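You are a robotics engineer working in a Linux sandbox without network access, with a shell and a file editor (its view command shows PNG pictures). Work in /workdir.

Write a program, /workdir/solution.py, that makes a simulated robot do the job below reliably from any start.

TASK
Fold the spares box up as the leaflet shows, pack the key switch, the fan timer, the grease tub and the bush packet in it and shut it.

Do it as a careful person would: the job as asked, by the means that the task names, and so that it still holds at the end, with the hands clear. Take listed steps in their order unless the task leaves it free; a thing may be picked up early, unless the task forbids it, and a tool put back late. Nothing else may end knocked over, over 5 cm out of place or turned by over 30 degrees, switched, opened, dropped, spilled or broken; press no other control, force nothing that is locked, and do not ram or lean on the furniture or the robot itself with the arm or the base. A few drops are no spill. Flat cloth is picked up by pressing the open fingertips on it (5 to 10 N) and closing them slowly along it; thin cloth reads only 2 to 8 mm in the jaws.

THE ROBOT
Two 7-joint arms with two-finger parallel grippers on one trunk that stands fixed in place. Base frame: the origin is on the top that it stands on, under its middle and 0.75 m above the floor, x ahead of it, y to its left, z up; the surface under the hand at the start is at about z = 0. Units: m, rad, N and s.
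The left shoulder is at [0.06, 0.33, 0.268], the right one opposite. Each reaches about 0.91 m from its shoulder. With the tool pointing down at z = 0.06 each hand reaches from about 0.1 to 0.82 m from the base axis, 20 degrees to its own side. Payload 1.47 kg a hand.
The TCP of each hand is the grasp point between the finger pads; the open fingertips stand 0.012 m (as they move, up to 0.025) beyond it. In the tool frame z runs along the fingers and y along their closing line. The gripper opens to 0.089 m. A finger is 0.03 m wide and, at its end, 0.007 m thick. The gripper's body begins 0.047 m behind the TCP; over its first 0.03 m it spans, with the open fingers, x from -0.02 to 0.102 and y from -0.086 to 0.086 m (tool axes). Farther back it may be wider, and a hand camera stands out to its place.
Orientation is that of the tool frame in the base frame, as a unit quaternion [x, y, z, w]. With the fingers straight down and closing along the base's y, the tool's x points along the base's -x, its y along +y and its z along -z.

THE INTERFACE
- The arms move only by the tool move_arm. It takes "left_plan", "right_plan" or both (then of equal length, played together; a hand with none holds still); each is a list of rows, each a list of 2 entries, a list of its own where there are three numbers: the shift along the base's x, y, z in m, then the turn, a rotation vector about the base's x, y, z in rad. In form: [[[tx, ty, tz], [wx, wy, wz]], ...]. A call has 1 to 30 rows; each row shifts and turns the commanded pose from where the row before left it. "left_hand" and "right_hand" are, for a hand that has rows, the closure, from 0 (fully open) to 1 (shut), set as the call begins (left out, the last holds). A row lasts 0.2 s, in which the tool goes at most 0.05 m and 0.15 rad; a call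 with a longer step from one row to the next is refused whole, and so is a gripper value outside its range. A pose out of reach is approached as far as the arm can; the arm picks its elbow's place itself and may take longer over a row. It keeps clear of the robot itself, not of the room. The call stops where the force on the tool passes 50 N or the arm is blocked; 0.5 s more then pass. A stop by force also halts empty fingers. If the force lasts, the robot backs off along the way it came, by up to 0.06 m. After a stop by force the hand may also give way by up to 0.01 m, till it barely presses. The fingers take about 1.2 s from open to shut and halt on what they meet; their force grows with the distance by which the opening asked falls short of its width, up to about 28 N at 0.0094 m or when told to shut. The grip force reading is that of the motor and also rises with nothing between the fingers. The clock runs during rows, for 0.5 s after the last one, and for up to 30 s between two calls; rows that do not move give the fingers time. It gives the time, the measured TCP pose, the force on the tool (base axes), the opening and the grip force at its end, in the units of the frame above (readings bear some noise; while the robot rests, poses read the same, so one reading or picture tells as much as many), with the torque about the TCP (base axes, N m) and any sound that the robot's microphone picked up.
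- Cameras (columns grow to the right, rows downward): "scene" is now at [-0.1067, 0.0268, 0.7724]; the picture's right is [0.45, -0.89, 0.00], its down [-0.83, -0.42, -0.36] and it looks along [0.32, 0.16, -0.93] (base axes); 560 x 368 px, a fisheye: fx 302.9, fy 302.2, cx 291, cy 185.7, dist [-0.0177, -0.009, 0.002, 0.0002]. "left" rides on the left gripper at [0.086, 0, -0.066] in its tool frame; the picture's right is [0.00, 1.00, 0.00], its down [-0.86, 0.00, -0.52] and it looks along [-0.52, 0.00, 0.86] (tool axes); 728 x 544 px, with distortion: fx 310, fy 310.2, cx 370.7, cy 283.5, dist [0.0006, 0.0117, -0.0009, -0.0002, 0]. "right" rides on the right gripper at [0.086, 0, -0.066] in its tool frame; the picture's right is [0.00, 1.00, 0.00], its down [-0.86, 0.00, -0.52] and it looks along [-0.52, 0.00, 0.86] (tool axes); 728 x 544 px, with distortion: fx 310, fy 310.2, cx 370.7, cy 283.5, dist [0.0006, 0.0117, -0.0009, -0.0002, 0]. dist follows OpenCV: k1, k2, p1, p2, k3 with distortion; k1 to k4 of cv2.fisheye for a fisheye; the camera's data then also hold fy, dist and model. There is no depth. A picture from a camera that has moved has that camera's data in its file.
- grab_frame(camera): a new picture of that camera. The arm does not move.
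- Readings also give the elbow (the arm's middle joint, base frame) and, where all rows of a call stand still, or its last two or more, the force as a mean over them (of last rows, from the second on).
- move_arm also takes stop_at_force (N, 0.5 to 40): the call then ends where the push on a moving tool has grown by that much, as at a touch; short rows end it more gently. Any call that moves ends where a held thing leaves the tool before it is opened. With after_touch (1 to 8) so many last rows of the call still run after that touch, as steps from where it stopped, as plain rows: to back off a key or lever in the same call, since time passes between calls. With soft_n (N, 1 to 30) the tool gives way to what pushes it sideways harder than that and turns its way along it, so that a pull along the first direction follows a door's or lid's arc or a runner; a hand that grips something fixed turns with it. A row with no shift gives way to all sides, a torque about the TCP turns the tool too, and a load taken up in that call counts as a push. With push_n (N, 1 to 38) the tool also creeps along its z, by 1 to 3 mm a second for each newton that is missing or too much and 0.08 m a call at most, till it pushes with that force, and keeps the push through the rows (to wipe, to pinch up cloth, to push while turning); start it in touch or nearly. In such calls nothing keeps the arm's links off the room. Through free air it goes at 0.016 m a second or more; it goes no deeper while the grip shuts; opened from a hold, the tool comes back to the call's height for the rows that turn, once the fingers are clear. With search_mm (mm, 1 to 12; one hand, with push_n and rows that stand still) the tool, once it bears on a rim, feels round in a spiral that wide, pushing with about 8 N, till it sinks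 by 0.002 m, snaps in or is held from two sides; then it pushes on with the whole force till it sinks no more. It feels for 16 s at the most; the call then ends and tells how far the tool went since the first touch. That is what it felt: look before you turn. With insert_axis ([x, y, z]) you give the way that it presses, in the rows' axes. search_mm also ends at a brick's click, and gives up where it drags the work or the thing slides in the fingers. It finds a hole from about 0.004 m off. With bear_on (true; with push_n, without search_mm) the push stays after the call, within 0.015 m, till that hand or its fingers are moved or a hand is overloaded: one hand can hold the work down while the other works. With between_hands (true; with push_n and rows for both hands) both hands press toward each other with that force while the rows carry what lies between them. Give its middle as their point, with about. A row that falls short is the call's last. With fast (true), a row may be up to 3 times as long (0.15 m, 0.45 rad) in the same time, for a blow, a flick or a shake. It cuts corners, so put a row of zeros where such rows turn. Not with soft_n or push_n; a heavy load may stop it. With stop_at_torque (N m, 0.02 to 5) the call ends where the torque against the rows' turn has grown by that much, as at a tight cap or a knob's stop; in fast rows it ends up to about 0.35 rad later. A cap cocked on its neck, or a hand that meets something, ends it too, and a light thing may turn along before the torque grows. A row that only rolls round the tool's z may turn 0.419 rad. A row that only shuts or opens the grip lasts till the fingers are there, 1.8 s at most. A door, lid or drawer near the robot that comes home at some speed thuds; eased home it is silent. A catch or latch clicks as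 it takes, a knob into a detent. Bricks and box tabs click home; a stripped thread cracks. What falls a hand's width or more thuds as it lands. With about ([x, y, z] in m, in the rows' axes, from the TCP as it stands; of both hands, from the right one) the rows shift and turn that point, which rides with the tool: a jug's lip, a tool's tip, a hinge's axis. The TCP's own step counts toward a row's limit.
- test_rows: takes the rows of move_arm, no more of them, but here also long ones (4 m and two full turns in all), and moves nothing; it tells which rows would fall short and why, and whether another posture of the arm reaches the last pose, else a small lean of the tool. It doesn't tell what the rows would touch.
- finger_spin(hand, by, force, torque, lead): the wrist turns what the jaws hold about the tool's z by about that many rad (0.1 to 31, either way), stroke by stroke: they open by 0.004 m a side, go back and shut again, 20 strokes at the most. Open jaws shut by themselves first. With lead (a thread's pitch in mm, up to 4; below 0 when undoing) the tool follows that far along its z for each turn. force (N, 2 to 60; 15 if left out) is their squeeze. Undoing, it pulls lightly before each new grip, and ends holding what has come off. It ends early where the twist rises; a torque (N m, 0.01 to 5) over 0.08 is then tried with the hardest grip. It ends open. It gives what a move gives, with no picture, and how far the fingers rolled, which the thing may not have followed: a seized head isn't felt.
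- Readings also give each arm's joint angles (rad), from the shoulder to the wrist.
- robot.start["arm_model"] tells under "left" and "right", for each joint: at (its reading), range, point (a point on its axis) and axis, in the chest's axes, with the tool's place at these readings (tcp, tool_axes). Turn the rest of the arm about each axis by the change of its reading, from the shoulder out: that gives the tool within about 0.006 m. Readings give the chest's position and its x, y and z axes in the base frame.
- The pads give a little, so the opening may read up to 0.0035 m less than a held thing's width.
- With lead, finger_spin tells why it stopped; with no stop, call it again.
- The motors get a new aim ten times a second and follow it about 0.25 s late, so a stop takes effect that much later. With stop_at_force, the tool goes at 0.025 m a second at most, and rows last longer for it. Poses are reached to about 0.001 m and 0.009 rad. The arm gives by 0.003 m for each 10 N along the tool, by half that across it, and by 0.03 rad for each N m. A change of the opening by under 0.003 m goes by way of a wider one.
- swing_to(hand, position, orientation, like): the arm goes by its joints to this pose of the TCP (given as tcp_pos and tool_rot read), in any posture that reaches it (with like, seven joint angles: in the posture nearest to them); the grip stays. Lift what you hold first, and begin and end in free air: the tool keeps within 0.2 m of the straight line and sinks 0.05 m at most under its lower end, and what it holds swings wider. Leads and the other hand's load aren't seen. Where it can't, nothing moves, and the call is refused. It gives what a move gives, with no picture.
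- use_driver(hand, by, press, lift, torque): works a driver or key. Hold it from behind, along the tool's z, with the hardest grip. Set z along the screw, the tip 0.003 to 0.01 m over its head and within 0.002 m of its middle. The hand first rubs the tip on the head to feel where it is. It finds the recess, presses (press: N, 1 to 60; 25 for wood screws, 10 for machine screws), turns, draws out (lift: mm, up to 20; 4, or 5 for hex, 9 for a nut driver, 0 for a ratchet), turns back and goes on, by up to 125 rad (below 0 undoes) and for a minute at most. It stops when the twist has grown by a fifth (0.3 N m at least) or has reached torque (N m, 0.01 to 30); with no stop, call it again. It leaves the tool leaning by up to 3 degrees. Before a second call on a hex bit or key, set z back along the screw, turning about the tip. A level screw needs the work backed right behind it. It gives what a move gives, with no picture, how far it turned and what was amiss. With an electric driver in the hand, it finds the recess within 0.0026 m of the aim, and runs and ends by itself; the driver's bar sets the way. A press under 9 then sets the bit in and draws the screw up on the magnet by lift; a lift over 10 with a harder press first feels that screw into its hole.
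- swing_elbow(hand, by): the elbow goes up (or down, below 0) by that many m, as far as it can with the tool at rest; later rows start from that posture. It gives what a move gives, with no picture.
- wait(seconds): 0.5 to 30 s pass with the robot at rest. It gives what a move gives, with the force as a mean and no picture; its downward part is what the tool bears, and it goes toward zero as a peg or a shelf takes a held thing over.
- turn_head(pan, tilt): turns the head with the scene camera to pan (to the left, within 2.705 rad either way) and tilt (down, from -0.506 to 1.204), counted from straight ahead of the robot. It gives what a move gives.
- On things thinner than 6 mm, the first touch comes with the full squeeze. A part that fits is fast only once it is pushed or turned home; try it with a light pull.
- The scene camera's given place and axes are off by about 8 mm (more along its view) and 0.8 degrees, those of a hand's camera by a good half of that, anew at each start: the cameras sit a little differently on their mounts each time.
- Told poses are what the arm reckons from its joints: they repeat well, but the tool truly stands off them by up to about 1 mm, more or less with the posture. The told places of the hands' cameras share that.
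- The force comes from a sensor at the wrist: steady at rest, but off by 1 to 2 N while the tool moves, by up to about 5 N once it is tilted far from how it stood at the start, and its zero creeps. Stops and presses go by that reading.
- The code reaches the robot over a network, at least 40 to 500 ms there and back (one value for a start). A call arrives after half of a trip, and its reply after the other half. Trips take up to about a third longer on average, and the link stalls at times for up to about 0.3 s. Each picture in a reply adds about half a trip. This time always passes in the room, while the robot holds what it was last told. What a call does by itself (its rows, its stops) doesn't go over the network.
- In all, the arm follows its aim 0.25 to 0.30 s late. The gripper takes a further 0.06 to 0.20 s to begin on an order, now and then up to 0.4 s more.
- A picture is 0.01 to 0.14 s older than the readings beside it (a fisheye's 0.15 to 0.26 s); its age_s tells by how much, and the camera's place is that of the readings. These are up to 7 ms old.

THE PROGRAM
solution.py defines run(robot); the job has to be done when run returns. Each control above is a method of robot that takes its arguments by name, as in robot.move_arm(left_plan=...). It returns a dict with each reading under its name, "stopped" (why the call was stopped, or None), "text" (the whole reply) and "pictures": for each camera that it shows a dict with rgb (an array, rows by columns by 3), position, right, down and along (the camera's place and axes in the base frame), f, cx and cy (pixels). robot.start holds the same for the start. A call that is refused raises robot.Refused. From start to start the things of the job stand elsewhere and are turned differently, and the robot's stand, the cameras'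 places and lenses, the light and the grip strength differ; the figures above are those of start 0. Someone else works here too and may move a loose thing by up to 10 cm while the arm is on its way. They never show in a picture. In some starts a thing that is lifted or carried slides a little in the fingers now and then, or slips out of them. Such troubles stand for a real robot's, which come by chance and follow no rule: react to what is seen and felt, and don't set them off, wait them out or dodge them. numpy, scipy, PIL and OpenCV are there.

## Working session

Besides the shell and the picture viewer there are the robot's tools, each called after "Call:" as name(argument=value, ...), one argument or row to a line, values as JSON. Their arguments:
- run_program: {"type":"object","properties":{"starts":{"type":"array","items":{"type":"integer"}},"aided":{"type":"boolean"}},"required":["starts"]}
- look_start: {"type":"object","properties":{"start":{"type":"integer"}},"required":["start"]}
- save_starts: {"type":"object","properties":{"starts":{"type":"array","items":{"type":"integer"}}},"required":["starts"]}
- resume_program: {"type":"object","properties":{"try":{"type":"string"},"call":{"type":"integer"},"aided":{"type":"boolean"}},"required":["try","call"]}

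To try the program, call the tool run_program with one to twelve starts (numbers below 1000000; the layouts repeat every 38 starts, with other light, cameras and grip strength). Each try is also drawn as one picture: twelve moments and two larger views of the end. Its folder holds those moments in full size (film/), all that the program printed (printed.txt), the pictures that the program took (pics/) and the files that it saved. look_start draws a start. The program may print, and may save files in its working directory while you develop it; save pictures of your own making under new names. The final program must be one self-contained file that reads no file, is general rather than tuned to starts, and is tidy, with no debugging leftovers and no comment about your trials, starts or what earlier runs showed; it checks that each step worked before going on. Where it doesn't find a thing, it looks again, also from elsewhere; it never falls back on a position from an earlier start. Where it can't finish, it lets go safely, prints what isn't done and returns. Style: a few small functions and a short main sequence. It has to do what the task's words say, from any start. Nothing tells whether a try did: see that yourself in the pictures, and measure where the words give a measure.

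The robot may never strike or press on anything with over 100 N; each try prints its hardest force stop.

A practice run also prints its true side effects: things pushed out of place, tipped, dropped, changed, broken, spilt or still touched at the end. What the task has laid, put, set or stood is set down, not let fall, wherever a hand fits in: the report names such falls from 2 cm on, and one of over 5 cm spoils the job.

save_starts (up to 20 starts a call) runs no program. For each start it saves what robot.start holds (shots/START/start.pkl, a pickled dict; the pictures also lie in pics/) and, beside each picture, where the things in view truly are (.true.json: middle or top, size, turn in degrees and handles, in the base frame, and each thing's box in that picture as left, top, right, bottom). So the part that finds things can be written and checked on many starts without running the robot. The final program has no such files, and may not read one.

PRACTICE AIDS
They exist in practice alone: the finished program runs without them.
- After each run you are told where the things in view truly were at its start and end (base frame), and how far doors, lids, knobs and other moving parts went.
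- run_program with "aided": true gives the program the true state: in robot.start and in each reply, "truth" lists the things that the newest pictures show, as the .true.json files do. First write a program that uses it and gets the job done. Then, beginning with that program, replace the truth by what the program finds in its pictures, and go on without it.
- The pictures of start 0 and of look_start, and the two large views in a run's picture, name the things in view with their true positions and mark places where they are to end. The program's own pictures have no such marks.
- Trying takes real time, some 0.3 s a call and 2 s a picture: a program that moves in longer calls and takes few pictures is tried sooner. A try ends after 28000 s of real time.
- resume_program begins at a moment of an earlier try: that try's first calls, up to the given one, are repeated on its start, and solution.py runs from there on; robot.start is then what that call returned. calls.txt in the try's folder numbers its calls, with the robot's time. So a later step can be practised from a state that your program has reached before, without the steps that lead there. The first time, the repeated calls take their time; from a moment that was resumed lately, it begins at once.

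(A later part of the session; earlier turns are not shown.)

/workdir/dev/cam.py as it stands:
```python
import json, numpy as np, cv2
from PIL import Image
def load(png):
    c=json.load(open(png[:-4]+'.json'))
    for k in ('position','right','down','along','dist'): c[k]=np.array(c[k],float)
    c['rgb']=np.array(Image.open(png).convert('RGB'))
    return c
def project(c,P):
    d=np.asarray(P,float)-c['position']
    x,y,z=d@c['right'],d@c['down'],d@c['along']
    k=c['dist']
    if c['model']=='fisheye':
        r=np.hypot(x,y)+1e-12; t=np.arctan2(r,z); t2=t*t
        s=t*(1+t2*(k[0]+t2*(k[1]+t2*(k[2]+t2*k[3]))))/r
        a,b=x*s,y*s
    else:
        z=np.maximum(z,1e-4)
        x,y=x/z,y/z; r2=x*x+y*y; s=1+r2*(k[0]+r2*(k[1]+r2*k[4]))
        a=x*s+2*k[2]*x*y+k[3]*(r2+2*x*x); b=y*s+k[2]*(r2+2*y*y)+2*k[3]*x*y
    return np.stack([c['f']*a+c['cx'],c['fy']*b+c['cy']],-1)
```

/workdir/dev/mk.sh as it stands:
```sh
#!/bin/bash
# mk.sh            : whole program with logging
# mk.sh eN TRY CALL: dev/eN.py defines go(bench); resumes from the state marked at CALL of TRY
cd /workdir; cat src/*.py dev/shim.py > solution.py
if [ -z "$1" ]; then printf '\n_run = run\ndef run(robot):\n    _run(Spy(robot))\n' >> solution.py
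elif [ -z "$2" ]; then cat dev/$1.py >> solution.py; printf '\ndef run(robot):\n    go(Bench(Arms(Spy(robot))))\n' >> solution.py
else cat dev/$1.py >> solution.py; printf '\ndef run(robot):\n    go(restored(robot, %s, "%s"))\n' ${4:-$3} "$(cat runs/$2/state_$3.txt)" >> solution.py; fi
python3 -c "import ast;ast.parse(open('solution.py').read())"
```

```bash
cd /workdir; bash dev/mk.sh; nproc; mkdir -p /tmp/dry; time (seq 0 37 | xargs -P 6 -I{} sh -c 'OMP_NUM_THREADS=1 timeout 500 python3 dev/dry.py {} > /tmp/dry/{}.txt 2>&1'); for n in $(seq 0 37); do echo "$n $(grep -c "{'" /tmp/dry/$n.txt) $(tail -1 /tmp/dry/$n.txt | tr -d ' ' | cut -c1-170)"; done; cat /tmp/dry/*.txt | grep "{'" | grep -E 'side|ear' | cut -c1-140 | sort | head -30
```

```text
2
0 0 calls390clock736[(305,-130,0),(305,-131,0),(305,-15,0),(350,5,0)]
1 1 calls396clock741[(290,175,0),(325,190,0),(325,189,0),(305,180,0),(350,195,0)]
2 0 calls396clock739[(300,-175,0),(325,-175,0),(325,-176,0),(305,-60,0),(350,-45,0)]
3 0 calls396clock741[(295,-40,0),(325,-40,0),(325,-41,0),(305,60,0),(350,60,0)]
4 1 calls397clock749[(275,170,0),(300,190,0),(300,189,0),(305,160,-10),(330,200,0)]
5 0 calls397clock749[(275,-165,-10),(275,-171,-15),(305,-75,0),(350,-70,0)]
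6 0 calls397clock747[(305,-190,0),(325,-190,0),(325,-191,0),(305,-90,0),(350,-90,0)]
7 0 calls398clock755[(305,-50,0),(325,-50,0),(325,-51,0),(305,60,0),(350,60,0)]
8 0 calls396clock740[(305,-120,0),(325,-120,0),(325,-121,0),(305,-5,0),(350,5,0)]
9 0 calls407clock776[(305,0,0),(325,-10,0),(325,-11,0),(305,60,0),(350,60,0)]
10 0 calls397clock749[(305,-145,-5),(325,-140,-5),(325,-141,-5),(305,-50,0),(350,-30,0)]
11 1 calls404clock760[(280,-30,0),(315,-25,-5),(315,-26,-10),(300,60,0),(350,60,0)]
12 0 calls397clock747[(305,-135,-10),(325,-135,-10),(325,-136,-10),(305,-60,0),(350,-40,0)]
13 1 calls396clock746[(275,160,0),(325,205,0),(325,204,0),(305,185,0),(350,195,0)]
14 0 calls404clock759[(285,180,0),(320,180,-10),(305,179,-5),(300,195,0),(350,205,0)]
15 0 calls398clock757[(310,-195,0),(325,-200,0),(325,-201,0),(305,-100,0),(350,-100,0)]
16 0 calls406clock769[(305,-180,0),(325,-190,0),(325,-191,0),(305,-70,0),(350,-50,0)]
17 1 calls398clock755[(305,180,0),(325,185,0),(325,184,0),(350,190,0)]
18 0 calls406clock768[(285,-170,0),(305,-170,0),(305,-171,0),(295,-60,0),(350,-40,0)]
19 0 calls389clock730[(300,-150,-10),(300,-151,-10),(305,-55,0),(350,-35,0)]
20 1 calls396clock741[(305,185,0),(325,190,0),(325,189,0),(305,180,0),(350,195,0)]
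21 0 calls398clock751[(300,200,0),(320,200,0),(320,199,0),(305,200,0),(350,200,0)]
22 0 calls405clock762[(265,-160,0),(290,-165,0),(290,-166,0),(285,-50,0),(325,-25,0)]
23 0 calls406clock767[(305,-35,0),(325,-45,0),(325,-46,0),(305,60,0),(350,60,0)]
24 0 calls405clock760[(305,-155,0),(325,-155,0),(325,-156,0),(305,-45,0),(350,-25,0)]
25 1 calls407clock776[(290,170,0),(315,185,0),(315,184,0),(295,175,0),(345,190,0)]
26 0 calls406clock771[(305,-90,0),(325,-90,0),(325,-91,0),(305,25,0),(350,45,0)]
27 0 calls407clock772[(260,-165,0),(285,-160,0),(285,-161,0),(300,-40,-5),(320,-40,0)]
28 1 calls397clock751[(305,185,0),(325,195,0),(325,194,0),(350,195,0)]
29 3 calls427clock808[(240,-175,0),(280,-160,-5),(245,-180,0),(240,-186,0),(240,-70,0),(325,-85,-10)]
30 0 calls396clock738[(295,-195,0),(310,-200,0),(310,-201,0),(305,-90,0),(350,-90,0)]
31 0 calls398clock752[(305,-55,0),(325,-55,0),(325,-56,0),(305,55,0),(350,60,0)]
32 0 calls398clock753[(305,-195,0),(325,-200,0),(325,-201,0),(305,-85,0),(350,-65,0)]
33 0 calls396clock741[(295,-150,0),(325,-150,0),(325,-151,0),(305,-35,0),(350,-20,0)]
34 0 calls399clock757[(305,-160,0),(325,-160,0),(325,-161,0),(305,-50,0),(350,-25,0)]
35 0 calls403clock753[(280,-145,0),(320,-130,-5),(320,-131,-10),(305,-45,0),(350,-25,0)]
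36 0 calls398clock755[(305,-130,0),(325,-130,0),(325,-131,0),(305,-30,0),(350,-20,0)]
37 1 calls407clock781[(290,175,0),(315,190,0),(315,189,0),(305,180,0),(350,195,0)]
   far side {'arms': 8} [ 310. -130.   47.] [ 198. -218.   20.] ['attempt:1161', 'fold_side:897']
   near side {'arms': 16} [361.  22.  20.] [249.  21.  47.] ['attempt:1161', 'fold_side:900']
   near wing {'arms': 15} [335. -31. 249.] [ 298. -238.  249.] ['look:667']
real	4m24.662s
user	7m48.095s
sys	0m48.986s
```

```bash
cd /workdir; python3 dev/final.py; diff /tmp/final_057.py solution.py; cp solution.py /tmp/final_060.py; grep -n -E "log\(|snap\(|truth|open\(|print\(" solution.py
```

```text
undefined set() unused set()
1334 lines; longest 120
439c439,440
< SIDED_ROOM = np.vstack([BLANK[BLANK[:, 0] < 119], [(140, -110), (140, 110), (-171, -40), (-171, 40), (0, 207)]])
---
> SIDED = BLANK[BLANK[:, 0] < 119]
> SIDED_ROOM = np.vstack([SIDED, [(140, -110), (140, 110), (-171, -40), (-171, 40), (0, 207)]])
572a574,575
> # The edge of the tub's lid, as it shows from straight above where the tub lies on its side.
> LID_EDGE = Thing(yellow, oblong(9, 42), 26, 180, 46, None)
864a868,875
> def draw_by_side(bench, wish, near_part):
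>     """Draws the box to a place with room all round; for a near part, keeping off the arms' bases comes first."""
>     goal = best_place(bench.room, SIDED_ROOM, wish)
>     if near_part and distance(spread_out([(-100, 100), (-100, -100)], goal), list(BASES.values())).min() < 120:
>         goal = best_place(bench.room, SIDED, (325, 0))
>     draw_box(bench, goal, (86.5, 0), 90)
> 
> 
871c882
<         draw_box(bench, best_place(bench.room, SIDED_ROOM, (325, bench.box[1])), (86.5, 0), 90)
---
>         draw_by_side(bench, (325, bench.box[1]), near_part=True)
890a902
>     draw_by_side(bench, bench.box[:2], near_part=sx < 0)
1104,1107c1116,1120
<     arms.touch(RIGHT, behind_lid(bench, 86, 110, 50, -15), force=8)
<     arms.press(RIGHT, [0, 0, 12], 0.2, 4)
<     arms.move(RIGHT, *[arms.aim[RIGHT]] * 30)
<     arms.move(RIGHT, arms.raised(RIGHT, 58), step=1)
---
>     for _ in range(2):
>         arms.touch(RIGHT, behind_lid(bench, 86, 110, 50, -15), force=8)
>         arms.press(RIGHT, [0, 0, 12], 0.2, 4)
>         arms.move(RIGHT, *[arms.aim[RIGHT]] * 30)
>         arms.move(RIGHT, arms.raised(RIGHT, 58), step=1)
1216c1229
<     if 0 < gap < 50:
---
>     if 0 < gap < 50 and not on_tray(bench, grip):
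1221,1233c1234,1262
< def pack(bench, name, tries):
<     """Tries to put one thing in its place in the box, and else puts it back; tells whether it is packed."""
<     arms, thing, packed = bench.arms, THINGS[name], False
<     around = bench.tray if tries % 4 == 2 else bench.lost.get(name, bench.tray)
<     grip = reach_for(bench, thing, find_thing(bench, thing, around, tries), tries)
<     if grip is not None and take(arms, grip):
<         packed = lower(arms, bench.pose(thing.slot, CARD + 6, 90, (0, grip[4:] @ unit(grip[3]))))
<         if not packed and holds(arms):
<             arms.lift(LEFT, CARRY)
<             lower(arms, grip)
<         bench.lost[name] = arms.pose(LEFT)
<         let_go(arms, LEFT, arms.width(LEFT) + 8)
<     elif grip is not None and not on_tray(bench, grip):
---
> def crosswise(spot):
>     """The azimuth that is square to the left arm's reach at a place."""
>     bearing = heading(LEFT, spot[:2])
>     return bearing - np.copysign(90, bearing)
> 
> 
> def lying_tub(bench, found):
>     """Looks straight down on the tub; where it lies on its side, gives its middle and the way that its lid faces."""
>     azimuth = crosswise(found)
>     bench.arms.hover({LEFT: np.array([*(found[:2] - 86 * unit(azimuth)), 160, azimuth, 0, 0])})
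>     view = bench.view(LEFT)
>     edge = search_thing(view, LID_EDGE, within(bench, found, 60))
>     if edge is None:
>         return None
>     body = from_above([view], pale, TRAY_FLOOR + LID_EDGE.height)
>     middles = [np.array([*(edge[:2] - 11 * unit(facing)), facing]) for facing in edge[2] + np.array([0, 180])]
>     return max(middles, key=lambda middle: body[distance(GROUND[..., :2], middle[:2]) < 10].mean())
> 
> 
> def right_tub(bench, tub):
>     """Takes a lying tub by its round wall and tips it back onto its bottom, on the tray."""
>     arms, azimuth, aside = bench.arms, grip_azimuths(tub, 180)[0], crosswise(bench.tray)
>     grip = grip_on(tub, azimuth, 14 + TRAY_FLOOR * on_tray(bench, tub)) + [0, 0, 0, 0, *(15 * unit(tub[2]))]
>     arms.travel({LEFT: grip + [0, 0, 46, 0, 0, 0]}, z=130, width=68)
>     if take(arms, grip):
>         lower(arms, np.array([*bench.tray[:2], 26, aside, *(-28 * (unit(tub[2]) @ unit(azimuth)) * unit(aside))]))
>         bench.lost['grease tub'] = arms.pose(LEFT)
>         let_go(arms, LEFT, 68)
>     else:
1235c1264,1291
<     arms.lift(LEFT, HIGH)
---
> 
> 
> def put_in(bench, name, grip):
>     """Puts a thing in its place in the box, and else puts it back; tells whether it is packed."""
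>     arms = bench.arms
>     if not take(arms, grip):
>         make_way(bench, grip)
>         return False
>     packed = lower(arms, bench.pose(THINGS[name].slot, CARD + 6, 90, (0, grip[4:] @ unit(grip[3]))))
>     if not packed and holds(arms):
>         arms.lift(LEFT, CARRY)
>         lower(arms, grip)
>     bench.lost[name] = arms.pose(LEFT)
>     let_go(arms, LEFT, arms.width(LEFT) + 8)
>     return packed
> 
> 
> def pack(bench, name, tries):
>     """Makes one try at finding and packing a thing; tells whether it is packed."""
>     thing, packed = THINGS[name], False
>     found = find_thing(bench, thing, bench.tray if tries % 4 == 2 else bench.lost.get(name, bench.tray), tries)
>     tub = lying_tub(bench, found) if name == 'grease tub' and name in bench.lost and found is not None else None
>     if tub is None:
>         grip = reach_for(bench, thing, found, tries)
>         packed = grip is not None and put_in(bench, name, grip)
>     elif tries > 1:
>         right_tub(bench, tub)
>     bench.arms.lift(LEFT, HIGH)
298:        red, green, blue = np.log(self.rgb + 8).transpose(2, 0, 1)
458:def footprint(outlines, frame, corner=GROUND[0, 0, :2], shape=GROUND.shape[:2]):
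470:        shape = footprint(outlines, np.array([0, 0, yaw]), -82 * CELL, (165, 165))
494:    own = cv2.dilate(footprint(box_outlines(folds), box), np.ones((7, 7))) > 0
499:    taken |= footprint([0.94 * TRAY], tray) > 0
1165:    cells, lid = GROUND[..., :2], footprint([across([(130, -330), (130, -70)])], bench.box) > 0
1334:        print(f'Stopped, as {trouble}. Not done: {", ".join(steps)}.')
```

Call:
run_program(
  starts=[523,543,584,613,673,685,757,764,816,861,884,949],
)

```text
start 523: the program ran to its end; ended at 1161 s after 572 calls; force stops 0; side effects: none; picture: runs/060_start523/film.png
truly, at the start (base frame, m): spares box middle [0.129, -0.16, 0.002], turned -88.0 degrees; key switch middle [0.305, 0.176, 0.022], turned 165.0 degrees; spares box inside top [0.131, -0.16, 0.003], turned -88.0 degrees; fan timer middle [0.297, 0.085, 0.024], turned 165.0 degrees; grease tub middle [0.204, 0.104, 0.022], turned 165.0 degrees; bush packet middle [0.21, 0.195, 0.019], turned -105.0 degrees; box leaflet middle [0.535, -0.149, 0.133], turned -102.0 degrees; spares box lid flap middle [0.396, -0.152, 0.002], turned to 0.0 degrees (shut 90.0, open 0.0); spares box left lid wing middle [0.312, -0.055, 0.002], turned to 0.0 degrees (shut 90.0, open 0.0); spares box lid middle [0.312, -0.154, 0.002], turned to 0.0 degrees (shut 90.0, open 0.0); spares box left back ear middle [0.219, -0.048, 0.002], turned to 0.0 degrees (shut 90.0, open 0.0); spares tray middle [0.259, 0.136, 0.007], turned 165.0 degrees; spares box right lid wing middle [0.318, -0.253, 0.002], turned to 0.0 degrees (shut 90.0, open 0.0); spares box back wall middle [0.223, -0.157, 0.002], turned to -0.0 degrees (shut 90.0, open 0.0); fan head tray middle [0.51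, -0.07, 0.645], turned -90.0 degrees; spares box right back ear middle [0.226, -0.266, 0.002], turned to 0.0 degrees (shut 90.0, open 0.0)
truly, at the end (base frame, m): spares box inside top [0.329, -0.086, 0.003], turned 170.0 degrees; spares box wall top middle [0.341, -0.017, 0.047], turned to 85.4 degrees (shut 90.0, open 0.0); spares box lid middle [0.328, -0.091, 0.044], turned to 95.0 degrees (shut 90.0, open 0.0); spares box inner wall middle [0.341, -0.021, 0.025], turned to 93.6 degrees (shut 90.0, open 0.0); spares box front wall middle [0.342, -0.014, 0.024], turned to 89.4 degrees (shut 90.0, open 0.0); spares box lid flap middle [0.34, -0.025, 0.023], turned to 84.7 degrees (shut 90.0, open 0.0); spares box back wall middle [0.316, -0.156, 0.024], turned to 87.3 degrees (shut 90.0, open 0.0); spares box right lid wing middle [0.247, -0.075, 0.027], turned to 87.9 degrees (shut 90.0, open 0.0); spares box left lid wing middle [0.41, -0.104, 0.027], turned to 87.7 degrees (shut 90.0, open 0.0); spares box right side middle [0.244, -0.069, 0.024], turned to 89.7 degrees (shut 90.0, open 0.0); spares box left side middle [0.414, -0.1, 0.024], turned to 89.9 degrees (shut 90.0, open 0.0); box leaflet middle [0.543, -0.15, 0.133], turned -100.0 degrees; spares tray middle [0.259, 0.136, 0.007], turned 165.0 degrees; rim cap middle [0.392, -0.28, 0.645], turned -90.0 degrees; fan vane middle [0.392, 0.0, 0.655], turned 0.0 degrees; fan vane middle [0.392, -0.07, 0.655], turned 0.0 degrees
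truly, parts that move: spares box lid flap turns from 90 (shut) to 0 (open) degrees: 0 at the start, 0 to 135.8 on the way, 84.7 at the end; spares box left lid wing turns from 90 (shut) to 0 (open) degrees: 0 at the start, 0 to 149.1 on the way, 87.7 at the end; spares box lid turns from 90 (shut) to 0 (open) degrees: 0 at the start, -0.1 to 95 on the way, 95 at the end; spares box left back ear turns from 90 (shut) to 0 (open) degrees: 0 at the start, -27.9 to 168.7 on the way, 89.5 at the end; spares box right lid wing turns from 90 (shut) to 0 (open) degrees: 0 at the start, -0.1 to 149.4 on the way, 87.9 at the end; spares box back wall turns from 90 (shut) to 0 (open) degrees: -0 at the start, -0.2 to 90.8 on the way, 87.3 at the end; spares box right back ear turns from 90 (shut) to 0 (open) degrees: 0 at the start, -27.1 to 160.4 on the way, 89.4 at the end; spares box left side turns from 90 (shut) to 0 (open) degrees: 0 at the start, 0 to 146.6 on the way, 89.9 at the end

start 543: the program ran to its end; ended at 987 s after 530 calls; force stops 0; side effects: none; picture: runs/060_start543/film.png
truly, at the start (base frame, m): spares box middle [0.167, -0.067, 0.002], turned -118.0 degrees; key switch middle [0.247, 0.303, 0.022], turned -47.0 degrees; spares box inside top [0.169, -0.067, 0.003], turned -118.0 degrees; fan timer middle [0.303, 0.376, 0.024], turned -47.0 degrees; grease tub middle [0.371, 0.31, 0.022], turned -47.0 degrees; bush packet middle [0.318, 0.236, 0.019], turned 43.0 degrees; spares box left back ear middle [0.301, -0.015, 0.002], turned to 0.0 degrees (shut 90.0, open 0.0); fan vane middle [0.442, 0.01, 0.655], turned 0.0 degrees; fan vane middle [0.442, -0.06, 0.655], turned 0.0 degrees; spares tray middle [0.308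, 0.312, 0.007], turned -47.0 degrees; fan vane middle [0.442, 0.08, 0.655], turned 0.0 degrees; spares box left lid wing middle [0.378, -0.068, 0.002], turned to 0.0 degrees (shut 90.0, open 0.0); spares box left side middle [0.219, 0.03, 0.002], turned to 0.0 degrees (shut 90.0, open 0.0); rim cap middle [0.442, -0.13, 0.645], turned -90.0 degrees; box leaflet middle [0.582, 0.031, 0.133], turned -92.0 degrees; spares box back wall middle [0.25, -0.111, 0.002], turned to -0.0 degrees (shut 90.0, open 0.0)
truly, at the end (base frame, m): spares box inside top [0.358, 0.057, 0.003], turned -179.0 degrees; spares box wall top middle [0.358, 0.128, 0.047], turned to 84.7 degrees (shut 90.0, open 0.0); spares box lid middle [0.358, 0.052, 0.044], turned to 94.8 degrees (shut 90.0, open 0.0); spares box inner wall middle [0.358, 0.124, 0.025], turned to 94.3 degrees (shut 90.0, open 0.0); spares box front wall middle [0.358, 0.131, 0.024], turned to 89.4 degrees (shut 90.0, open 0.0); spares box lid flap middle [0.358, 0.119, 0.023], turned to 84.9 degrees (shut 90.0, open 0.0); spares box back wall middle [0.359, -0.014, 0.024], turned to 87.6 degrees (shut 90.0, open 0.0); spares box right lid wing middle [0.276, 0.053, 0.027], turned to 87.6 degrees (shut 90.0, open 0.0); spares box left lid wing middle [0.441, 0.055, 0.027], turned to 87.6 degrees (shut 90.0, open 0.0); spares box right side middle [0.272, 0.058, 0.024], turned to 89.7 degrees (shut 90.0, open 0.0); spares box left side middle [0.445, 0.06, 0.024], turned to 89.8 degrees (shut 90.0, open 0.0); box leaflet middle [0.582, 0.031, 0.133], turned -92.0 degrees; spares tray middle [0.308, 0.312, 0.007], turned -47.0 degrees; rim cap middle [0.442, -0.13, 0.645], turned -90.0 degrees; rim cap middle [0.442,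 -0.175, 0.645], turned -90.0 degrees; fan vane middle [0.442, 0.08, 0.655], turned 0.0 degrees
truly, parts that move: spares box left back ear turns from 90 (shut) to 0 (open) degrees: 0 at the start, -27.9 to 166.3 on the way, 91.1 at the end; spares box left lid wing turns from 90 (shut) to 0 (open) degrees: 0 at the start, 0 to 149.3 on the way, 87.6 at the end; spares box left side turns from 90 (shut) to 0 (open) degrees: 0 at the start, -0.1 to 146.7 on the way, 89.8 at the end; spares box back wall turns from 90 (shut) to 0 (open) degrees: -0 at the start, -0.2 to 90.7 on the way, 87.6 at the end; spares box lid turns from 90 (shut) to 0 (open) degrees: 0 at the start, -0.1 to 94.8 on the way, 94.8 at the end; spares box left front ear turns from 90 (shut) to 0 (open) degrees: -0 at the start, -27.9 to 172 on the way, 89.6 at the end; spares box lid flap turns from 90 (shut) to 0 (open) degrees: 0 at the start, 0 to 134.9 on the way, 84.9 at the end; spares box front wall turns from 90 (shut) to 0 (open) degrees: -0 at the start, -0 to 92.2 on the way, 89.4 at the end

start 584: the program ran to its end; ended at 1101 s after 550 calls; force stops 0; side effects: none; picture: runs/060_start584/film.png
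truly, at the start (base frame, m): spares box middle [0.144, 0.127, 0.002], turned -104.0 degrees; key switch middle [0.372, 0.55, 0.022], turned 178.0 degrees; spares box inside top [0.146, 0.127, 0.003], turned -104.0 degrees; fan timer middle [0.384, 0.46, 0.024], turned 178.0 degrees; grease tub middle [0.289, 0.458, 0.022], turned 178.0 degrees; bush packet middle [0.275, 0.548, 0.019], turned -92.0 degrees; box leaflet middle [0.591, 0.142, 0.133], turned -97.0 degrees; spares box lid flap middle [0.403, 0.061, 0.002], turned to 0.0 degrees (shut 90.0, open 0.0); spares box lid middle [0.322, 0.082, 0.002], turned to 0.0 degrees (shut 90.0, open 0.0); spares box right lid wing middle [0.3, -0.015, 0.002], turned to 0.0 degrees (shut 90.0, open 0.0); rim cap middle [0.442, 0.025, 0.645], turned -90.0 degrees; rim cap middle [0.442, -0.02, 0.645], turned -90.0 degrees; spares box left lid wing middle [0.349, 0.177, 0.002], turned to 0.0 degrees (shut 90.0, open 0.0); rim cap middle [0.442, 0.07, 0.645], turned -90.0 degrees; spinner nut middle [0.522, 0.125, 0.649], turned -90.0 degrees; hub cap middle [0.44, -0.085, 0.649], turned -90.0 degrees
truly, at the end (base frame, m): spares box inside top [0.358, 0.195, 0.003], turned 180.0 degrees; spares box wall top middle [0.358, 0.265, 0.047], turned to 86.5 degrees (shut 90.0, open 0.0); spares box lid middle [0.358, 0.19, 0.044], turned to 94.6 degrees (shut 90.0, open 0.0); spares box inner wall middle [0.358, 0.262, 0.025], turned to 92.6 degrees (shut 90.0, open 0.0); spares box lid flap middle [0.358, 0.257, 0.024], turned to 85.0 degrees (shut 90.0, open 0.0); spares box front wall middle [0.358, 0.269, 0.024], turned to 89.4 degrees (shut 90.0, open 0.0); spares box back wall middle [0.358, 0.124, 0.024],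 turned to 87.3 degrees (shut 90.0, open 0.0); spares box right lid wing middle [0.276, 0.193, 0.027], turned to 91.4 degrees (shut 90.0, open 0.0); spares box left lid wing middle [0.441, 0.192, 0.027], turned to 87.6 degrees (shut 90.0, open 0.0); spares box right side middle [0.271, 0.198, 0.024], turned to 89.6 degrees (shut 90.0, open 0.0); spares box left side middle [0.445, 0.196, 0.024], turned to 89.7 degrees (shut 90.0, open 0.0); box leaflet middle [0.591, 0.142, 0.133], turned -97.0 degrees; spares tray middle [0.336, 0.501, 0.007], turned 178.0 degrees; blue work shorts middle [0.39, -0.255, 0.029], its own corners (two of the hem, then the upper outer ends) [[0.356, -0.301, 0.002], [0.452, -0.29, 0.001], [0.458, -0.296, 0.035], [0.391, -0.342, 0.001]], the middle of its top edge [0.479, -0.243, 0.055], 24% lying open; rim cap middle [0.442, 0.025, 0.645], turned -90.0 degrees; rim cap middle [0.442, 0.07, 0.645], turned -90.0 degrees
truly, parts that move: spares box lid flap turns from 90 (shut) to 0 (open) degrees: 0 at the start, 0 to 134.9 on the way, 85 at the end; spares box lid turns from 90 (shut) to 0 (open) degrees: 0 at the start, -0.2 to 94.6 on the way, 94.6 at the end; spares box right lid wing turns from 90 (shut) to 0 (open) degrees: 0 at the start, -0.1 to 154.1 on the way, 91.4 at the end; spares box left lid wing turns from 90 (shut) to 0 (open) degrees: 0 at the start, 0 to 150 on the way, 87.6 at the end; spares box right back ear turns from 90 (shut) to 0 (open) degrees: 0 at the start, -23.8 to 147.6 on the way, 89.4 at the end; spares box back wall turns from 90 (shut) to 0 (open) degrees: -0 at the start, -0.7 to 90.7 on the way, 87.3 at the end; spares box right side turns from 90 (shut) to 0 (open) degrees: 0 at the start, 0 to 144.7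 on the way, 89.6 at the end; spares box left back ear turns from 90 (shut) to 0 (open) degrees: 0 at the start, -27.9 to 169.1 on the way, 89.4 at the end

start 613: the program ran to its end; ended at 1033 s after 526 calls; force stops 0; side effects: none; picture: runs/060_start613/film.png
truly, at the start (base frame, m): spares box middle [0.232, -0.153, 0.002], turned 97.0 degrees; key switch middle [0.275, 0.174, 0.022], turned 161.0 degrees; spares box inside top [0.231, -0.153, 0.003], turned 97.0 degrees; fan timer middle [0.26, 0.084, 0.024], turned 161.0 degrees; grease tub middle [0.168, 0.11, 0.022], turned 161.0 degrees; bush packet middle [0.181, 0.201, 0.019], turned -109.0 degrees; box leaflet middle [0.601, -0.04, 0.133], turned -85.0 degrees; spares box inner wall middle [0.377, -0.135, 0.002], turned to 0.0 degrees (shut 90.0, open 0.0); spares box wall top middle [0.352, -0.138, 0.002], turned to -0.0 degrees (shut 90.0, open 0.0); spares box front wall middle [0.326, -0.141, 0.002], turned to -0.0 degrees (shut 90.0, open 0.0); spares box right front ear middle [0.315, -0.033, 0.002], turned to -0.0 degrees (shut 90.0, open 0.0); fan vane middle [0.442, -0.09, 0.655], turned 0.0 degrees; rim cap middle [0.442, 0.235, 0.645], turned -90.0 degrees; rim cap middle [0.442, 0.19, 0.645], turned -90.0 degrees; rim cap middle [0.442, 0.28, 0.645], turned -90.0 degrees; fan vane middle [0.442, -0.02, 0.655], turned 0.0 degrees
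truly, at the end (base frame, m): spares box inside top [0.361, -0.077, 0.003], turned 179.0 degrees; spares box wall top middle [0.362, -0.007, 0.047], turned to 85.5 degrees (shut 90.0, open 0.0); spares box lid middle [0.361, -0.082, 0.043], turned to 94.8 degrees (shut 90.0, open 0.0); spares box inner wall middle [0.362, -0.011, 0.025], turned to 93.6 degrees (shut 90.0, open 0.0); spares box front wall middle [0.363, -0.004, 0.024], turned to 89.4 degrees (shut 90.0, open 0.0); spares box lid flap middle [0.362, -0.015, 0.022], turned to 85.0 degrees (shut 90.0, open 0.0); spares box back wall middle [0.359, -0.148, 0.024], turned to 88.0 degrees (shut 90.0, open 0.0); spares box left lid wing middle [0.443, -0.082, 0.026], turned to 87.6 degrees (shut 90.0, open 0.0); spares box right lid wing middle [0.278, -0.078, 0.026], turned to 87.6 degrees (shut 90.0, open 0.0); spares box left side middle [0.447, -0.078, 0.024], turned to 89.9 degrees (shut 90.0, open 0.0); spares box right side middle [0.274, -0.073, 0.024], turned to 89.8 degrees (shut 90.0, open 0.0); box leaflet middle [0.601, -0.04, 0.133], turned -85.0 degrees; spares tray middle [0.225, 0.138, 0.007], turned 161.0 degrees; blue work shorts middle [0.39, -0.555, 0.029], its own corners (two of the hem, then the upper outer ends) [[0.356, -0.601, 0.002], [0.452, -0.59, 0.001], [0.458, -0.596, 0.035], [0.391, -0.642, 0.001]], the middle of its top edge [0.479, -0.543, 0.055], 24% lying open; rim cap middle [0.442, -0.23, 0.645], turned -90.0 degrees; rim cap middle [0.442, -0.275, 0.645], turned -90.0 degrees
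truly, parts that move: spares box inner wall turns from 90 (shut) to 0 (open) degrees: 0 at the start, 0 to 108.7 on the way, 93.6 at the end; spares box wall top turns from 90 (shut) to 0 (open) degrees: -0 at the start, -0 to 97.5 on the way, 85.5 at the end; spares box front wall turns from 90 (shut) to 0 (open) degrees: -0 at the start, -0 to 91.2 on the way, 89.4 at the end; spares box right front ear turns from 90 (shut) to 0 (open) degrees: -0 at the start, -27.6 to 148.6 on the way, 89.6 at the end; spares box right side turns from 90 (shut) to 0 (open) degrees: 0 at the start, 0 to 146 on the way, 89.8 at the end; spares box left front ear turns from 90 (shut) to 0 (open) degrees: -0 at the start, -27.9 to 170.4 on the way, 89.6 at the end; spares box left side turns from 90 (shut) to 0 (open) degrees: 0 at the start, 0 to 146.7 on the way, 89.9 at the end; spares box right back ear turns from 90 (shut) to 0 (open) degrees: 0 at the start, -27.6 to 161.6 on the way, 92.2 at the end

start 673: the program ran to its end; ended at 938 s after 529 calls; force stops 0; side effects: none; picture: runs/060_start673/film.png
truly, at the start (base frame, m): spares box middle [0.049, -0.157, 0.002], turned -85.0 degrees; key switch middle [0.22, 0.107, 0.022], turned 8.0 degrees; spares box inside top [0.051, -0.157, 0.003], turned -85.0 degrees; fan timer middle [0.193, 0.194, 0.024], turned 8.0 degrees; grease tub middle [0.287, 0.212, 0.022], turned 8.0 degrees; bush packet middle [0.315, 0.125, 0.019], turned 98.0 degrees; box leaflet middle [0.544, -0.146, 0.133], turned -85.0 degrees; spares box lid flap middle [0.316, -0.135, 0.002], turned to 0.0 degrees (shut 90.0, open 0.0); spares box lid middle [0.232, -0.142, 0.002], turned to -0.0 degrees (shut 90.0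, open 0.0); spares box left lid wing middle [0.227, -0.043, 0.002], turned to 0.0 degrees (shut 90.0, open 0.0); spares box right lid wing middle [0.243, -0.24, 0.002], turned to 0.0 degrees (shut 90.0, open 0.0); spares box back wall middle [0.143, -0.149, 0.002], turned to -0.0 degrees (shut 90.0, open 0.0); spares box left back ear middle [0.134, -0.041, 0.002], turned to 0.0 degrees (shut 90.0, open 0.0); spares box right back ear middle [0.151, -0.258, 0.002], turned to 0.0 degrees (shut 90.0, open 0.0); spares tray middle [0.248, 0.161, 0.007], turned 8.0 degrees; spares box left side middle [0.04, -0.048, 0.002], turned to 0.0 degrees (shut 90.0, open 0.0)
truly, at the end (base frame, m): spares box inside top [0.335, -0.042, 0.003], turned 180.0 degrees; spares box wall top middle [0.335, 0.029, 0.047], turned to 84.6 degrees (shut 90.0, open 0.0); spares box lid middle [0.335, -0.047, 0.043], turned to 95.3 degrees (shut 90.0, open 0.0); spares box inner wall middle [0.335, 0.025, 0.025], turned to 94.4 degrees (shut 90.0, open 0.0); spares box front wall middle [0.335, 0.032, 0.024], turned to 89.4 degrees (shut 90.0, open 0.0); spares box lid flap middle [0.335, 0.02, 0.022], turned to 84.3 degrees (shut 90.0, open 0.0); spares box back wall middle [0.334, -0.113, 0.024], turned to 87.4 degrees (shut 90.0, open 0.0); spares box right lid wing middle [0.252, -0.044, 0.026], turned to 87.6 degrees (shut 90.0, open 0.0); spares box left lid wing middle [0.417, -0.045, 0.026], turned to 87.6 degrees (shut 90.0, open 0.0); spares box right side middle [0.248, -0.039, 0.024], turned to 89.7 degrees (shut 90.0, open 0.0); spares box left side middle [0.421, -0.04, 0.024], turned to 89.7 degrees (shut 90.0, open 0.0); box leaflet middle [0.544, -0.146, 0.133], turned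 -85.0 degrees; spares tray middle [0.248, 0.161, 0.007], turned 8.0 degrees; rim cap middle [0.392, -0.28, 0.645], turned -90.0 degrees; fan vane middle [0.392, -0.21, 0.655], turned 0.0 degrees; fan vane middle [0.392, 0.0, 0.655], turned 0.0 degrees
truly, parts that move: spares box lid flap turns from 90 (shut) to 0 (open) degrees: 0 at the start, 0 to 136 on the way, 84.3 at the end; spares box lid turns from 90 (shut) to 0 (open) degrees: -0 at the start, -0.1 to 95.3 on the way, 95.3 at the end; spares box left lid wing turns from 90 (shut) to 0 (open) degrees: 0 at the start, 0 to 149.9 on the way, 87.6 at the end; spares box right lid wing turns from 90 (shut) to 0 (open) degrees: 0 at the start, 0 to 149.9 on the way, 87.6 at the end; spares box back wall turns from 90 (shut) to 0 (open) degrees: -0 at the start, -0.2 to 90.8 on the way, 87.4 at the end; spares box left back ear turns from 90 (shut) to 0 (open) degrees: 0 at the start, -27.9 to 170.9 on the way, 89.4 at the end; spares box right back ear turns from 90 (shut) to 0 (open) degrees: 0 at the start, -26.4 to 158.5 on the way, 89.4 at the end; spares box left side turns from 90 (shut) to 0 (open) degrees: 0 at the start, -0.1 to 146.6 on the way, 89.7 at the end

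start 685: the program ran to its end; ended at 971 s after 540 calls; force stops 0; side effects: none; picture: runs/060_start685/film.png
truly, at the start (base frame, m): spares box middle [0.203, 0.147, 0.002], turned 160.0 degrees; key switch middle [0.154, 0.594, 0.022], turned -81.0 degrees; spares box inside top [0.203, 0.145, 0.003], turned 160.0 degrees; fan timer middle [0.241, 0.622, 0.024], turned -81.0 degrees; grease tub middle [0.26, 0.529, 0.022], turned -81.0 degrees; bush packet middle [0.173, 0.499, 0.019], turned 9.0 degrees; box leaflet middle [0.58, 0.241, 0.133], turned -90.0 degrees; spares box left side middle [0.306, 0.11, 0.002], turned to 0.0 degrees (shut 90.0, open 0.0); spares box left front ear middle [0.339, 0.201, 0.002], turned to -0.0 degrees (shut 90.0, open 0.0); spares box left back ear middle [0.275, 0.022, 0.002], turned to 0.0 degrees (shut 90.0, open 0.0); spares box left lid wing middle [0.234, -0.062, 0.002], turned to 0.0 degrees (shut 90.0, open 0.0); spares tray middle [0.209, 0.567, 0.007], turned -81.0 degrees; spares box front wall middle [0.235, 0.235, 0.002], turned to -0.0 degrees (shut 90.0, open 0.0); spares box back wall middle [0.172, 0.058, 0.002], turned to -0.0 degrees (shut 90.0, open 0.0); spares box wall top middle [0.244, 0.26, 0.002], turned to -0.0 degrees (shut 90.0, open 0.0); blue work shorts middle [0.39, -0.255, 0.029], its own corners (two of the hem, then the upper outer ends) [[0.356, -0.301, 0.002], [0.452, -0.29, 0.001], [0.458, -0.296, 0.035], [0.391, -0.342, 0.001]], the middle of its top edge [0.479, -0.244, 0.055], 24% lying open
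truly, at the end (base frame, m): spares box wall top middle [0.354, 0.265, 0.047], turned to 86.3 degrees (shut 90.0, open 0.0); spares box lid middle [0.354, 0.189, 0.049], turned to 90.7 degrees (shut 90.0, open 0.0); spares box lid flap middle [0.354, 0.256, 0.034], turned to 88.3 degrees (shut 90.0, open 0.0); spares box inner wall middle [0.354, 0.261, 0.025], turned to 92.7 degrees (shut 90.0, open 0.0); spares box front wall middle [0.354, 0.268, 0.024], turned to 89.4 degrees (shut 90.0, open 0.0); spares box right lid wing middle [0.271, 0.192, 0.032], turned to 87.5 degrees (shut 90.0, open 0.0); spares box back wall middle [0.354, 0.124, 0.024], turned to 87.0 degrees (shut 90.0, open 0.0); spares box left lid wing middle [0.437, 0.192, 0.032], turned to 87.5 degrees (shut 90.0, open 0.0); spares box right side middle [0.267, 0.196, 0.024], turned to 89.3 degrees (shut 90.0, open 0.0); spares box left side middle [0.441, 0.196, 0.024], turned to 89.5 degrees (shut 90.0, open 0.0); box leaflet middle [0.58, 0.241, 0.133], turned -90.0 degrees; blue work shorts middle [0.39, -0.255, 0.029], its own corners (two of the hem, then the upper outer ends) [[0.356, -0.301, 0.002], [0.452, -0.29, 0.001], [0.458, -0.295, 0.035], [0.391, -0.342, 0.001]], the middle of its top edge [0.479, -0.243, 0.055], 24% lying open; rim cap middle [0.442, 0.025, 0.645], turned -90.0 degrees; rim cap middle [0.442, 0.07, 0.645], turned -90.0 degrees; rim cap middle [0.442, -0.02, 0.645], turned -90.0 degrees; fan vane middle [0.442, 0.28, 0.655], turned 0.0 degrees
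truly, parts that move: spares box left side turns from 90 (shut) to 0 (open) degrees: 0 at the start, 0 to 146.4 on the way, 89.5 at the end; spares box left front ear turns from 90 (shut) to 0 (open) degrees: -0 at the start, -27.9 to 171.9 on the way, 89.6 at the end; spares box left back ear turns from 90 (shut) to 0 (open) degrees: 0 at the start, -27.9 to 166.1 on the way, 89.3 at the end; spares box left lid wing turns from 90 (shut) to 0 (open) degrees: 0 at the start, 0 to 149.3 on the way, 87.5 at the end; spares box front wall turns from 90 (shut) to 0 (open) degrees: -0 at the start, -0 to 92.4 on the way, 89.4 at the end; spares box back wall turns from 90 (shut) to 0 (open) degrees: -0 at the start, -0.7 to 90.7 on the way, 87 at the end; spares box wall top turns from 90 (shut) to 0 (open) degrees: -0 at the start, -0.1 to 97.3 on the way, 86.3 at the end; spares box lid turns from 90 (shut) to 0 (open) degrees: 0 at the start, -0.2 to 92.1 on the way, 90.7 at the end

start 757: the program ran to its end; ended at 953 s after 516 calls; force stops 0; side effects: none; picture: runs/060_start757/film.png
truly, at the start (base frame, m): spares box middle [0.232, -0.148, 0.002], turned 148.0 degrees; key switch middle [0.216, 0.155, 0.022], turned -23.0 degrees; spares box inside top [0.231, -0.15, 0.003], turned 148.0 degrees; fan timer middle [0.237, 0.244, 0.024], turned -23.0 degrees; grease tub middle [0.327, 0.212, 0.022], turned -23.0 degrees; bush packet middle [0.308, 0.123, 0.019], turned 67.0 degrees; box leaflet middle [0.59, 0.018, 0.133], turned -96.0 degrees; spares box left front ear middle [0.376, -0.123, 0.002], turned to -0.0 degrees (shut 90.0, open 0.0); spares box left side middle [0.325, -0.206, 0.002], turned to 0.0 degrees (shut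 90.0, open 0.0); spares box wall top middle [0.295, -0.046, 0.002], turned to -0.0 degrees (shut 90.0, open 0.0); spares box inner wall middle [0.309, -0.024, 0.002], turned to 0.0 degrees (shut 90.0, open 0.0); spares box front wall middle [0.282, -0.068, 0.002], turned to -0.0 degrees (shut 90.0, open 0.0); spares tray middle [0.268, 0.188, 0.007], turned -23.0 degrees; rim cap middle [0.442, 0.28, 0.645], turned -90.0 degrees; rim cap middle [0.442, 0.235, 0.645], turned -90.0 degrees; rim cap middle [0.442, 0.19, 0.645], turned -90.0 degrees
truly, at the end (base frame, m): spares box inside top [0.356, -0.028, 0.003], turned 180.0 degrees; spares box wall top middle [0.356, 0.042, 0.047], turned to 85.0 degrees (shut 90.0, open 0.0); spares box lid middle [0.356, -0.033, 0.043], turned to 94.6 degrees (shut 90.0, open 0.0); spares box inner wall middle [0.356, 0.038, 0.025], turned to 94.1 degrees (shut 90.0, open 0.0); spares box front wall middle [0.357, 0.045, 0.024], turned to 89.4 degrees (shut 90.0, open 0.0); spares box lid flap middle [0.356, 0.034, 0.022], turned to 85.2 degrees (shut 90.0, open 0.0); spares box back wall middle [0.356, -0.099, 0.024], turned to 88.1 degrees (shut 90.0, open 0.0); spares box right lid wing middle [0.273, -0.031, 0.026], turned to 87.6 degrees (shut 90.0, open 0.0); spares box left lid wing middle [0.439, -0.032, 0.026], turned to 87.6 degrees (shut 90.0, open 0.0); spares box right side middle [0.269, -0.026, 0.024], turned to 89.6 degrees (shut 90.0, open 0.0); spares box left side middle [0.443, -0.027, 0.024], turned to 89.9 degrees (shut 90.0, open 0.0); box leaflet middle [0.59, 0.018, 0.133], turned -96.0 degrees; spares tray middle [0.268, 0.188, 0.007], turned -23.0 degrees; rim cap middle [0.442, -0.23, 0.645],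 turned -90.0 degrees; fan vane middle [0.442, -0.16, 0.655], turned 0.0 degrees; fan vane middle [0.442, 0.05, 0.655], turned 0.0 degrees
truly, parts that move: spares box left front ear turns from 90 (shut) to 0 (open) degrees: -0 at the start, -27.9 to 165.1 on the way, 89.6 at the end; spares box left side turns from 90 (shut) to 0 (open) degrees: 0 at the start, 0 to 146.6 on the way, 89.9 at the end; spares box wall top turns from 90 (shut) to 0 (open) degrees: -0 at the start, -0.1 to 97.6 on the way, 85 at the end; spares box inner wall turns from 90 (shut) to 0 (open) degrees: 0 at the start, 0 to 108.4 on the way, 94.1 at the end; spares box front wall turns from 90 (shut) to 0 (open) degrees: -0 at the start, -0 to 91.3 on the way, 89.4 at the end; spares box left back ear turns from 90 (shut) to 0 (open) degrees: 0 at the start, -27.9 to 167.7 on the way, 94.7 at the end; spares box back wall turns from 90 (shut) to 0 (open) degrees: -0 at the start, -0.2 to 90.8 on the way, 88.1 at the end; spares box right front ear turns from 90 (shut) to 0 (open) degrees: -0 at the start, -27.9 to 150.1 on the way, 89.6 at the end

start 764: the program ran to its end; ended at 1027 s after 559 calls; force stops 0; side effects: none; picture: runs/060_start764/film.png
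truly, at the start (base frame, m): spares box middle [0.211, 0.158, 0.002], turned 138.0 degrees; key switch middle [0.248, 0.66, 0.022], turned -153.0 degrees; spares box inside top [0.21, 0.157, 0.003], turned 138.0 degrees; fan timer middle [0.303, 0.587, 0.024], turned -153.0 degrees; grease tub middle [0.221, 0.539, 0.022], turned -153.0 degrees; bush packet middle [0.164, 0.611, 0.019], turned -63.0 degrees; box leaflet middle [0.575, 0.167, 0.133], turned -99.0 degrees; spares box left side middle [0.292, 0.085, 0.002], turned to 0.0 degrees (shut 90.0, open 0.0); spares box left front ear middle [0.356, 0.157, 0.002], turned to -0.0 degrees (shut 90.0, open 0.0); spares box left back ear middle [0.229, 0.016, 0.002], turned to 0.0 degrees (shut 90.0, open 0.0); rim cap middle [0.442, 0.025, 0.645], turned -90.0 degrees; rim cap middle [0.442, 0.07, 0.645], turned -90.0 degrees; spares tray middle [0.24, 0.599, 0.007], turned -153.0 degrees; fan vane middle [0.442, 0.14, 0.655], turned 0.0 degrees; spinner nut middle [0.522, 0.125, 0.649], turned -90.0 degrees; spares box front wall middle [0.274, 0.228, 0.002], turned to -0.0 degrees (shut 90.0, open 0.0)
truly, at the end (base frame, m): spares box middle [0.34, 0.195, 0.002], turned 179.0 degrees; spares box inside top [0.34, 0.193, 0.003], turned 179.0 degrees; spares box wall top middle [0.341, 0.264, 0.047], turned to 85.4 degrees (shut 90.0, open 0.0); spares box lid middle [0.34, 0.189, 0.043], turned to 93.4 degrees (shut 90.0, open 0.0); spares box inner wall middle [0.341, 0.26, 0.025], turned to 93.7 degrees (shut 90.0, open 0.0); spares box front wall middle [0.341, 0.267, 0.024], turned to 89.4 degrees (shut 90.0, open 0.0); spares box lid flap middle [0.34, 0.256, 0.022], turned to 86.7 degrees (shut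 90.0, open 0.0); spares box back wall middle [0.339, 0.123, 0.024], turned to 89.3 degrees (shut 90.0, open 0.0); spares box right lid wing middle [0.257, 0.193, 0.026], turned to 87.6 degrees (shut 90.0, open 0.0); spares box left lid wing middle [0.422, 0.19, 0.026], turned to 87.7 degrees (shut 90.0, open 0.0); spares box right side middle [0.253, 0.196, 0.024], turned to 89.5 degrees (shut 90.0, open 0.0); spares box left side middle [0.426, 0.194, 0.024], turned to 89.8 degrees (shut 90.0, open 0.0); box leaflet middle [0.575, 0.167, 0.133], turned -99.0 degrees; blue work shorts middle [0.39, -0.255, 0.029], its own corners (two of the hem, then the upper outer ends) [[0.356, -0.301, 0.002], [0.452, -0.29, 0.001], [0.458, -0.296, 0.035], [0.391, -0.342, 0.001]], the middle of its top edge [0.479, -0.243, 0.055], 24% lying open; rim cap middle [0.442, 0.025, 0.645], turned -90.0 degrees; rim cap middle [0.442, 0.07, 0.645], turned -90.0 degrees
truly, parts that move: spares box left side turns from 90 (shut) to 0 (open) degrees: 0 at the start, 0 to 146.3 on the way, 89.8 at the end; spares box left front ear turns from 90 (shut) to 0 (open) degrees: -0 at the start, -27.6 to 169.6 on the way, 89.6 at the end; spares box left back ear turns from 90 (shut) to 0 (open) degrees: 0 at the start, -27.6 to 168.8 on the way, 96 at the end; spares box front wall turns from 90 (shut) to 0 (open) degrees: -0 at the start, -0 to 92.3 on the way, 89.4 at the end; spares box left lid wing turns from 90 (shut) to 0 (open) degrees: 0 at the start, -0.2 to 148.6 on the way, 87.7 at the end; spares box back wall turns from 90 (shut) to 0 (open) degrees: -0 at the start, -0.7 to 90.8 on the way, 89.3 at the end; spares box wall top turns from 90 (shut) to 0 (open) degrees: -0 at the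 start, -0.1 to 98 on the way, 85.4 at the end; spares box lid turns from 90 (shut) to 0 (open) degrees: 0 at the start, -0.2 to 93.4 on the way, 93.4 at the end

start 816: the program ran to its end; ended at 985 s after 561 calls; force stops 0; side effects: none; picture: runs/060_start816/film.png
truly, at the start (base frame, m): spares box middle [0.23, -0.287, 0.002], turned 111.0 degrees; key switch middle [0.255, 0.093, 0.022], turned 18.0 degrees; spares box inside top [0.229, -0.288, 0.003], turned 111.0 degrees; fan timer middle [0.213, 0.174, 0.024], turned 18.0 degrees; grease tub middle [0.302, 0.208, 0.022], turned 18.0 degrees; bush packet middle [0.346, 0.128, 0.019], turned 108.0 degrees; box leaflet middle [0.577, -0.17, 0.133], turned -97.0 degrees; spares box inner wall middle [0.366, -0.236, 0.002], turned to 0.0 degrees (shut 90.0, open 0.0); spares box wall top middle [0.343, -0.245, 0.002], turned to -0.0 degrees (shut 90.0, open 0.0); spares tray middle [0.273, 0.151, 0.007], turned 18.0 degrees; spares box front wall middle [0.318, -0.254, 0.002], turned to -0.0 degrees (shut 90.0, open 0.0); spares box right front ear middle [0.282, -0.151, 0.002], turned to -0.0 degrees (shut 90.0, open 0.0); spares box left front ear middle [0.36, -0.355, 0.002], turned to -0.0 degrees (shut 90.0, open 0.0); spares box right side middle [0.192, -0.185, 0.002], turned to 0.0 degrees (shut 90.0, open 0.0); spares box left side middle [0.269, -0.389, 0.002], turned to 0.0 degrees (shut 90.0, open 0.0); rim cap middle [0.442, 0.18, 0.645], turned -90.0 degrees
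truly, at the end (base frame, m): spares box inside top [0.356, -0.051, 0.003], turned 179.0 degrees; spares box wall top middle [0.357, 0.019, 0.047], turned to 84.7 degrees (shut 90.0, open 0.0); spares box lid middle [0.356, -0.055, 0.043], turned to 93.5 degrees (shut 90.0, open 0.0); spares box inner wall middle [0.357, 0.016, 0.025], turned to 94.3 degrees (shut 90.0, open 0.0); spares box front wall middle [0.357, 0.023, 0.024], turned to 89.4 degrees (shut 90.0, open 0.0); spares box lid flap middle [0.357, 0.012, 0.022], turned to 86.5 degrees (shut 90.0, open 0.0); spares box back wall middle [0.354, -0.121, 0.024], turned to 89.3 degrees (shut 90.0, open 0.0); spares box right lid wing middle [0.273, -0.051, 0.026], turned to 87.6 degrees (shut 90.0, open 0.0); spares box left lid wing middle [0.438, -0.054, 0.026], turned to 87.6 degrees (shut 90.0, open 0.0); spares box right side middle [0.269, -0.048, 0.024], turned to 89.5 degrees (shut 90.0, open 0.0); spares box left side middle [0.442, -0.051, 0.024], turned to 89.9 degrees (shut 90.0, open 0.0); box leaflet middle [0.577, -0.17, 0.133], turned -97.0 degrees; spares tray middle [0.273, 0.151, 0.007], turned 18.0 degrees; rim cap middle [0.442, 0.09, 0.645], turned -90.0 degrees; fan vane middle [0.442, 0.02, 0.655], turned 0.0 degrees; fan vane middle [0.442, -0.19, 0.655], turned 0.0 degrees
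truly, parts that move: spares box inner wall turns from 90 (shut) to 0 (open) degrees: 0 at the start, 0 to 108 on the way, 94.3 at the end; spares box wall top turns from 90 (shut) to 0 (open) degrees: -0 at the start, -0.1 to 98.2 on the way, 84.7 at the end; spares box front wall turns from 90 (shut) to 0 (open) degrees: -0 at the start, -0.1 to 92 on the way, 89.4 at the end; spares box right front ear turns from 90 (shut) to 0 (open) degrees: -0 at the start, -27.9 to 151.3 on the way, 89.6 at the end; spares box left front ear turns from 90 (shut) to 0 (open) degrees: -0 at the start, -27.9 to 167.5 on the way, 89.6 at the end; spares box right side turns from 90 (shut) to 0 (open) degrees: 0 at the start, 0 to 146.6 on the way, 89.5 at the end; spares box left side turns from 90 (shut) to 0 (open) degrees: 0 at the start, 0 to 146.6 on the way, 89.9 at the end; spares box right back ear turns from 90 (shut) to 0 (open) degrees: 0 at the start, -27.9 to 157.3 on the way, 89.5 at the end

start 861: the program ran to its end; ended at 1127 s after 573 calls; force stops 0; side effects: none; picture: runs/060_start861/film.png
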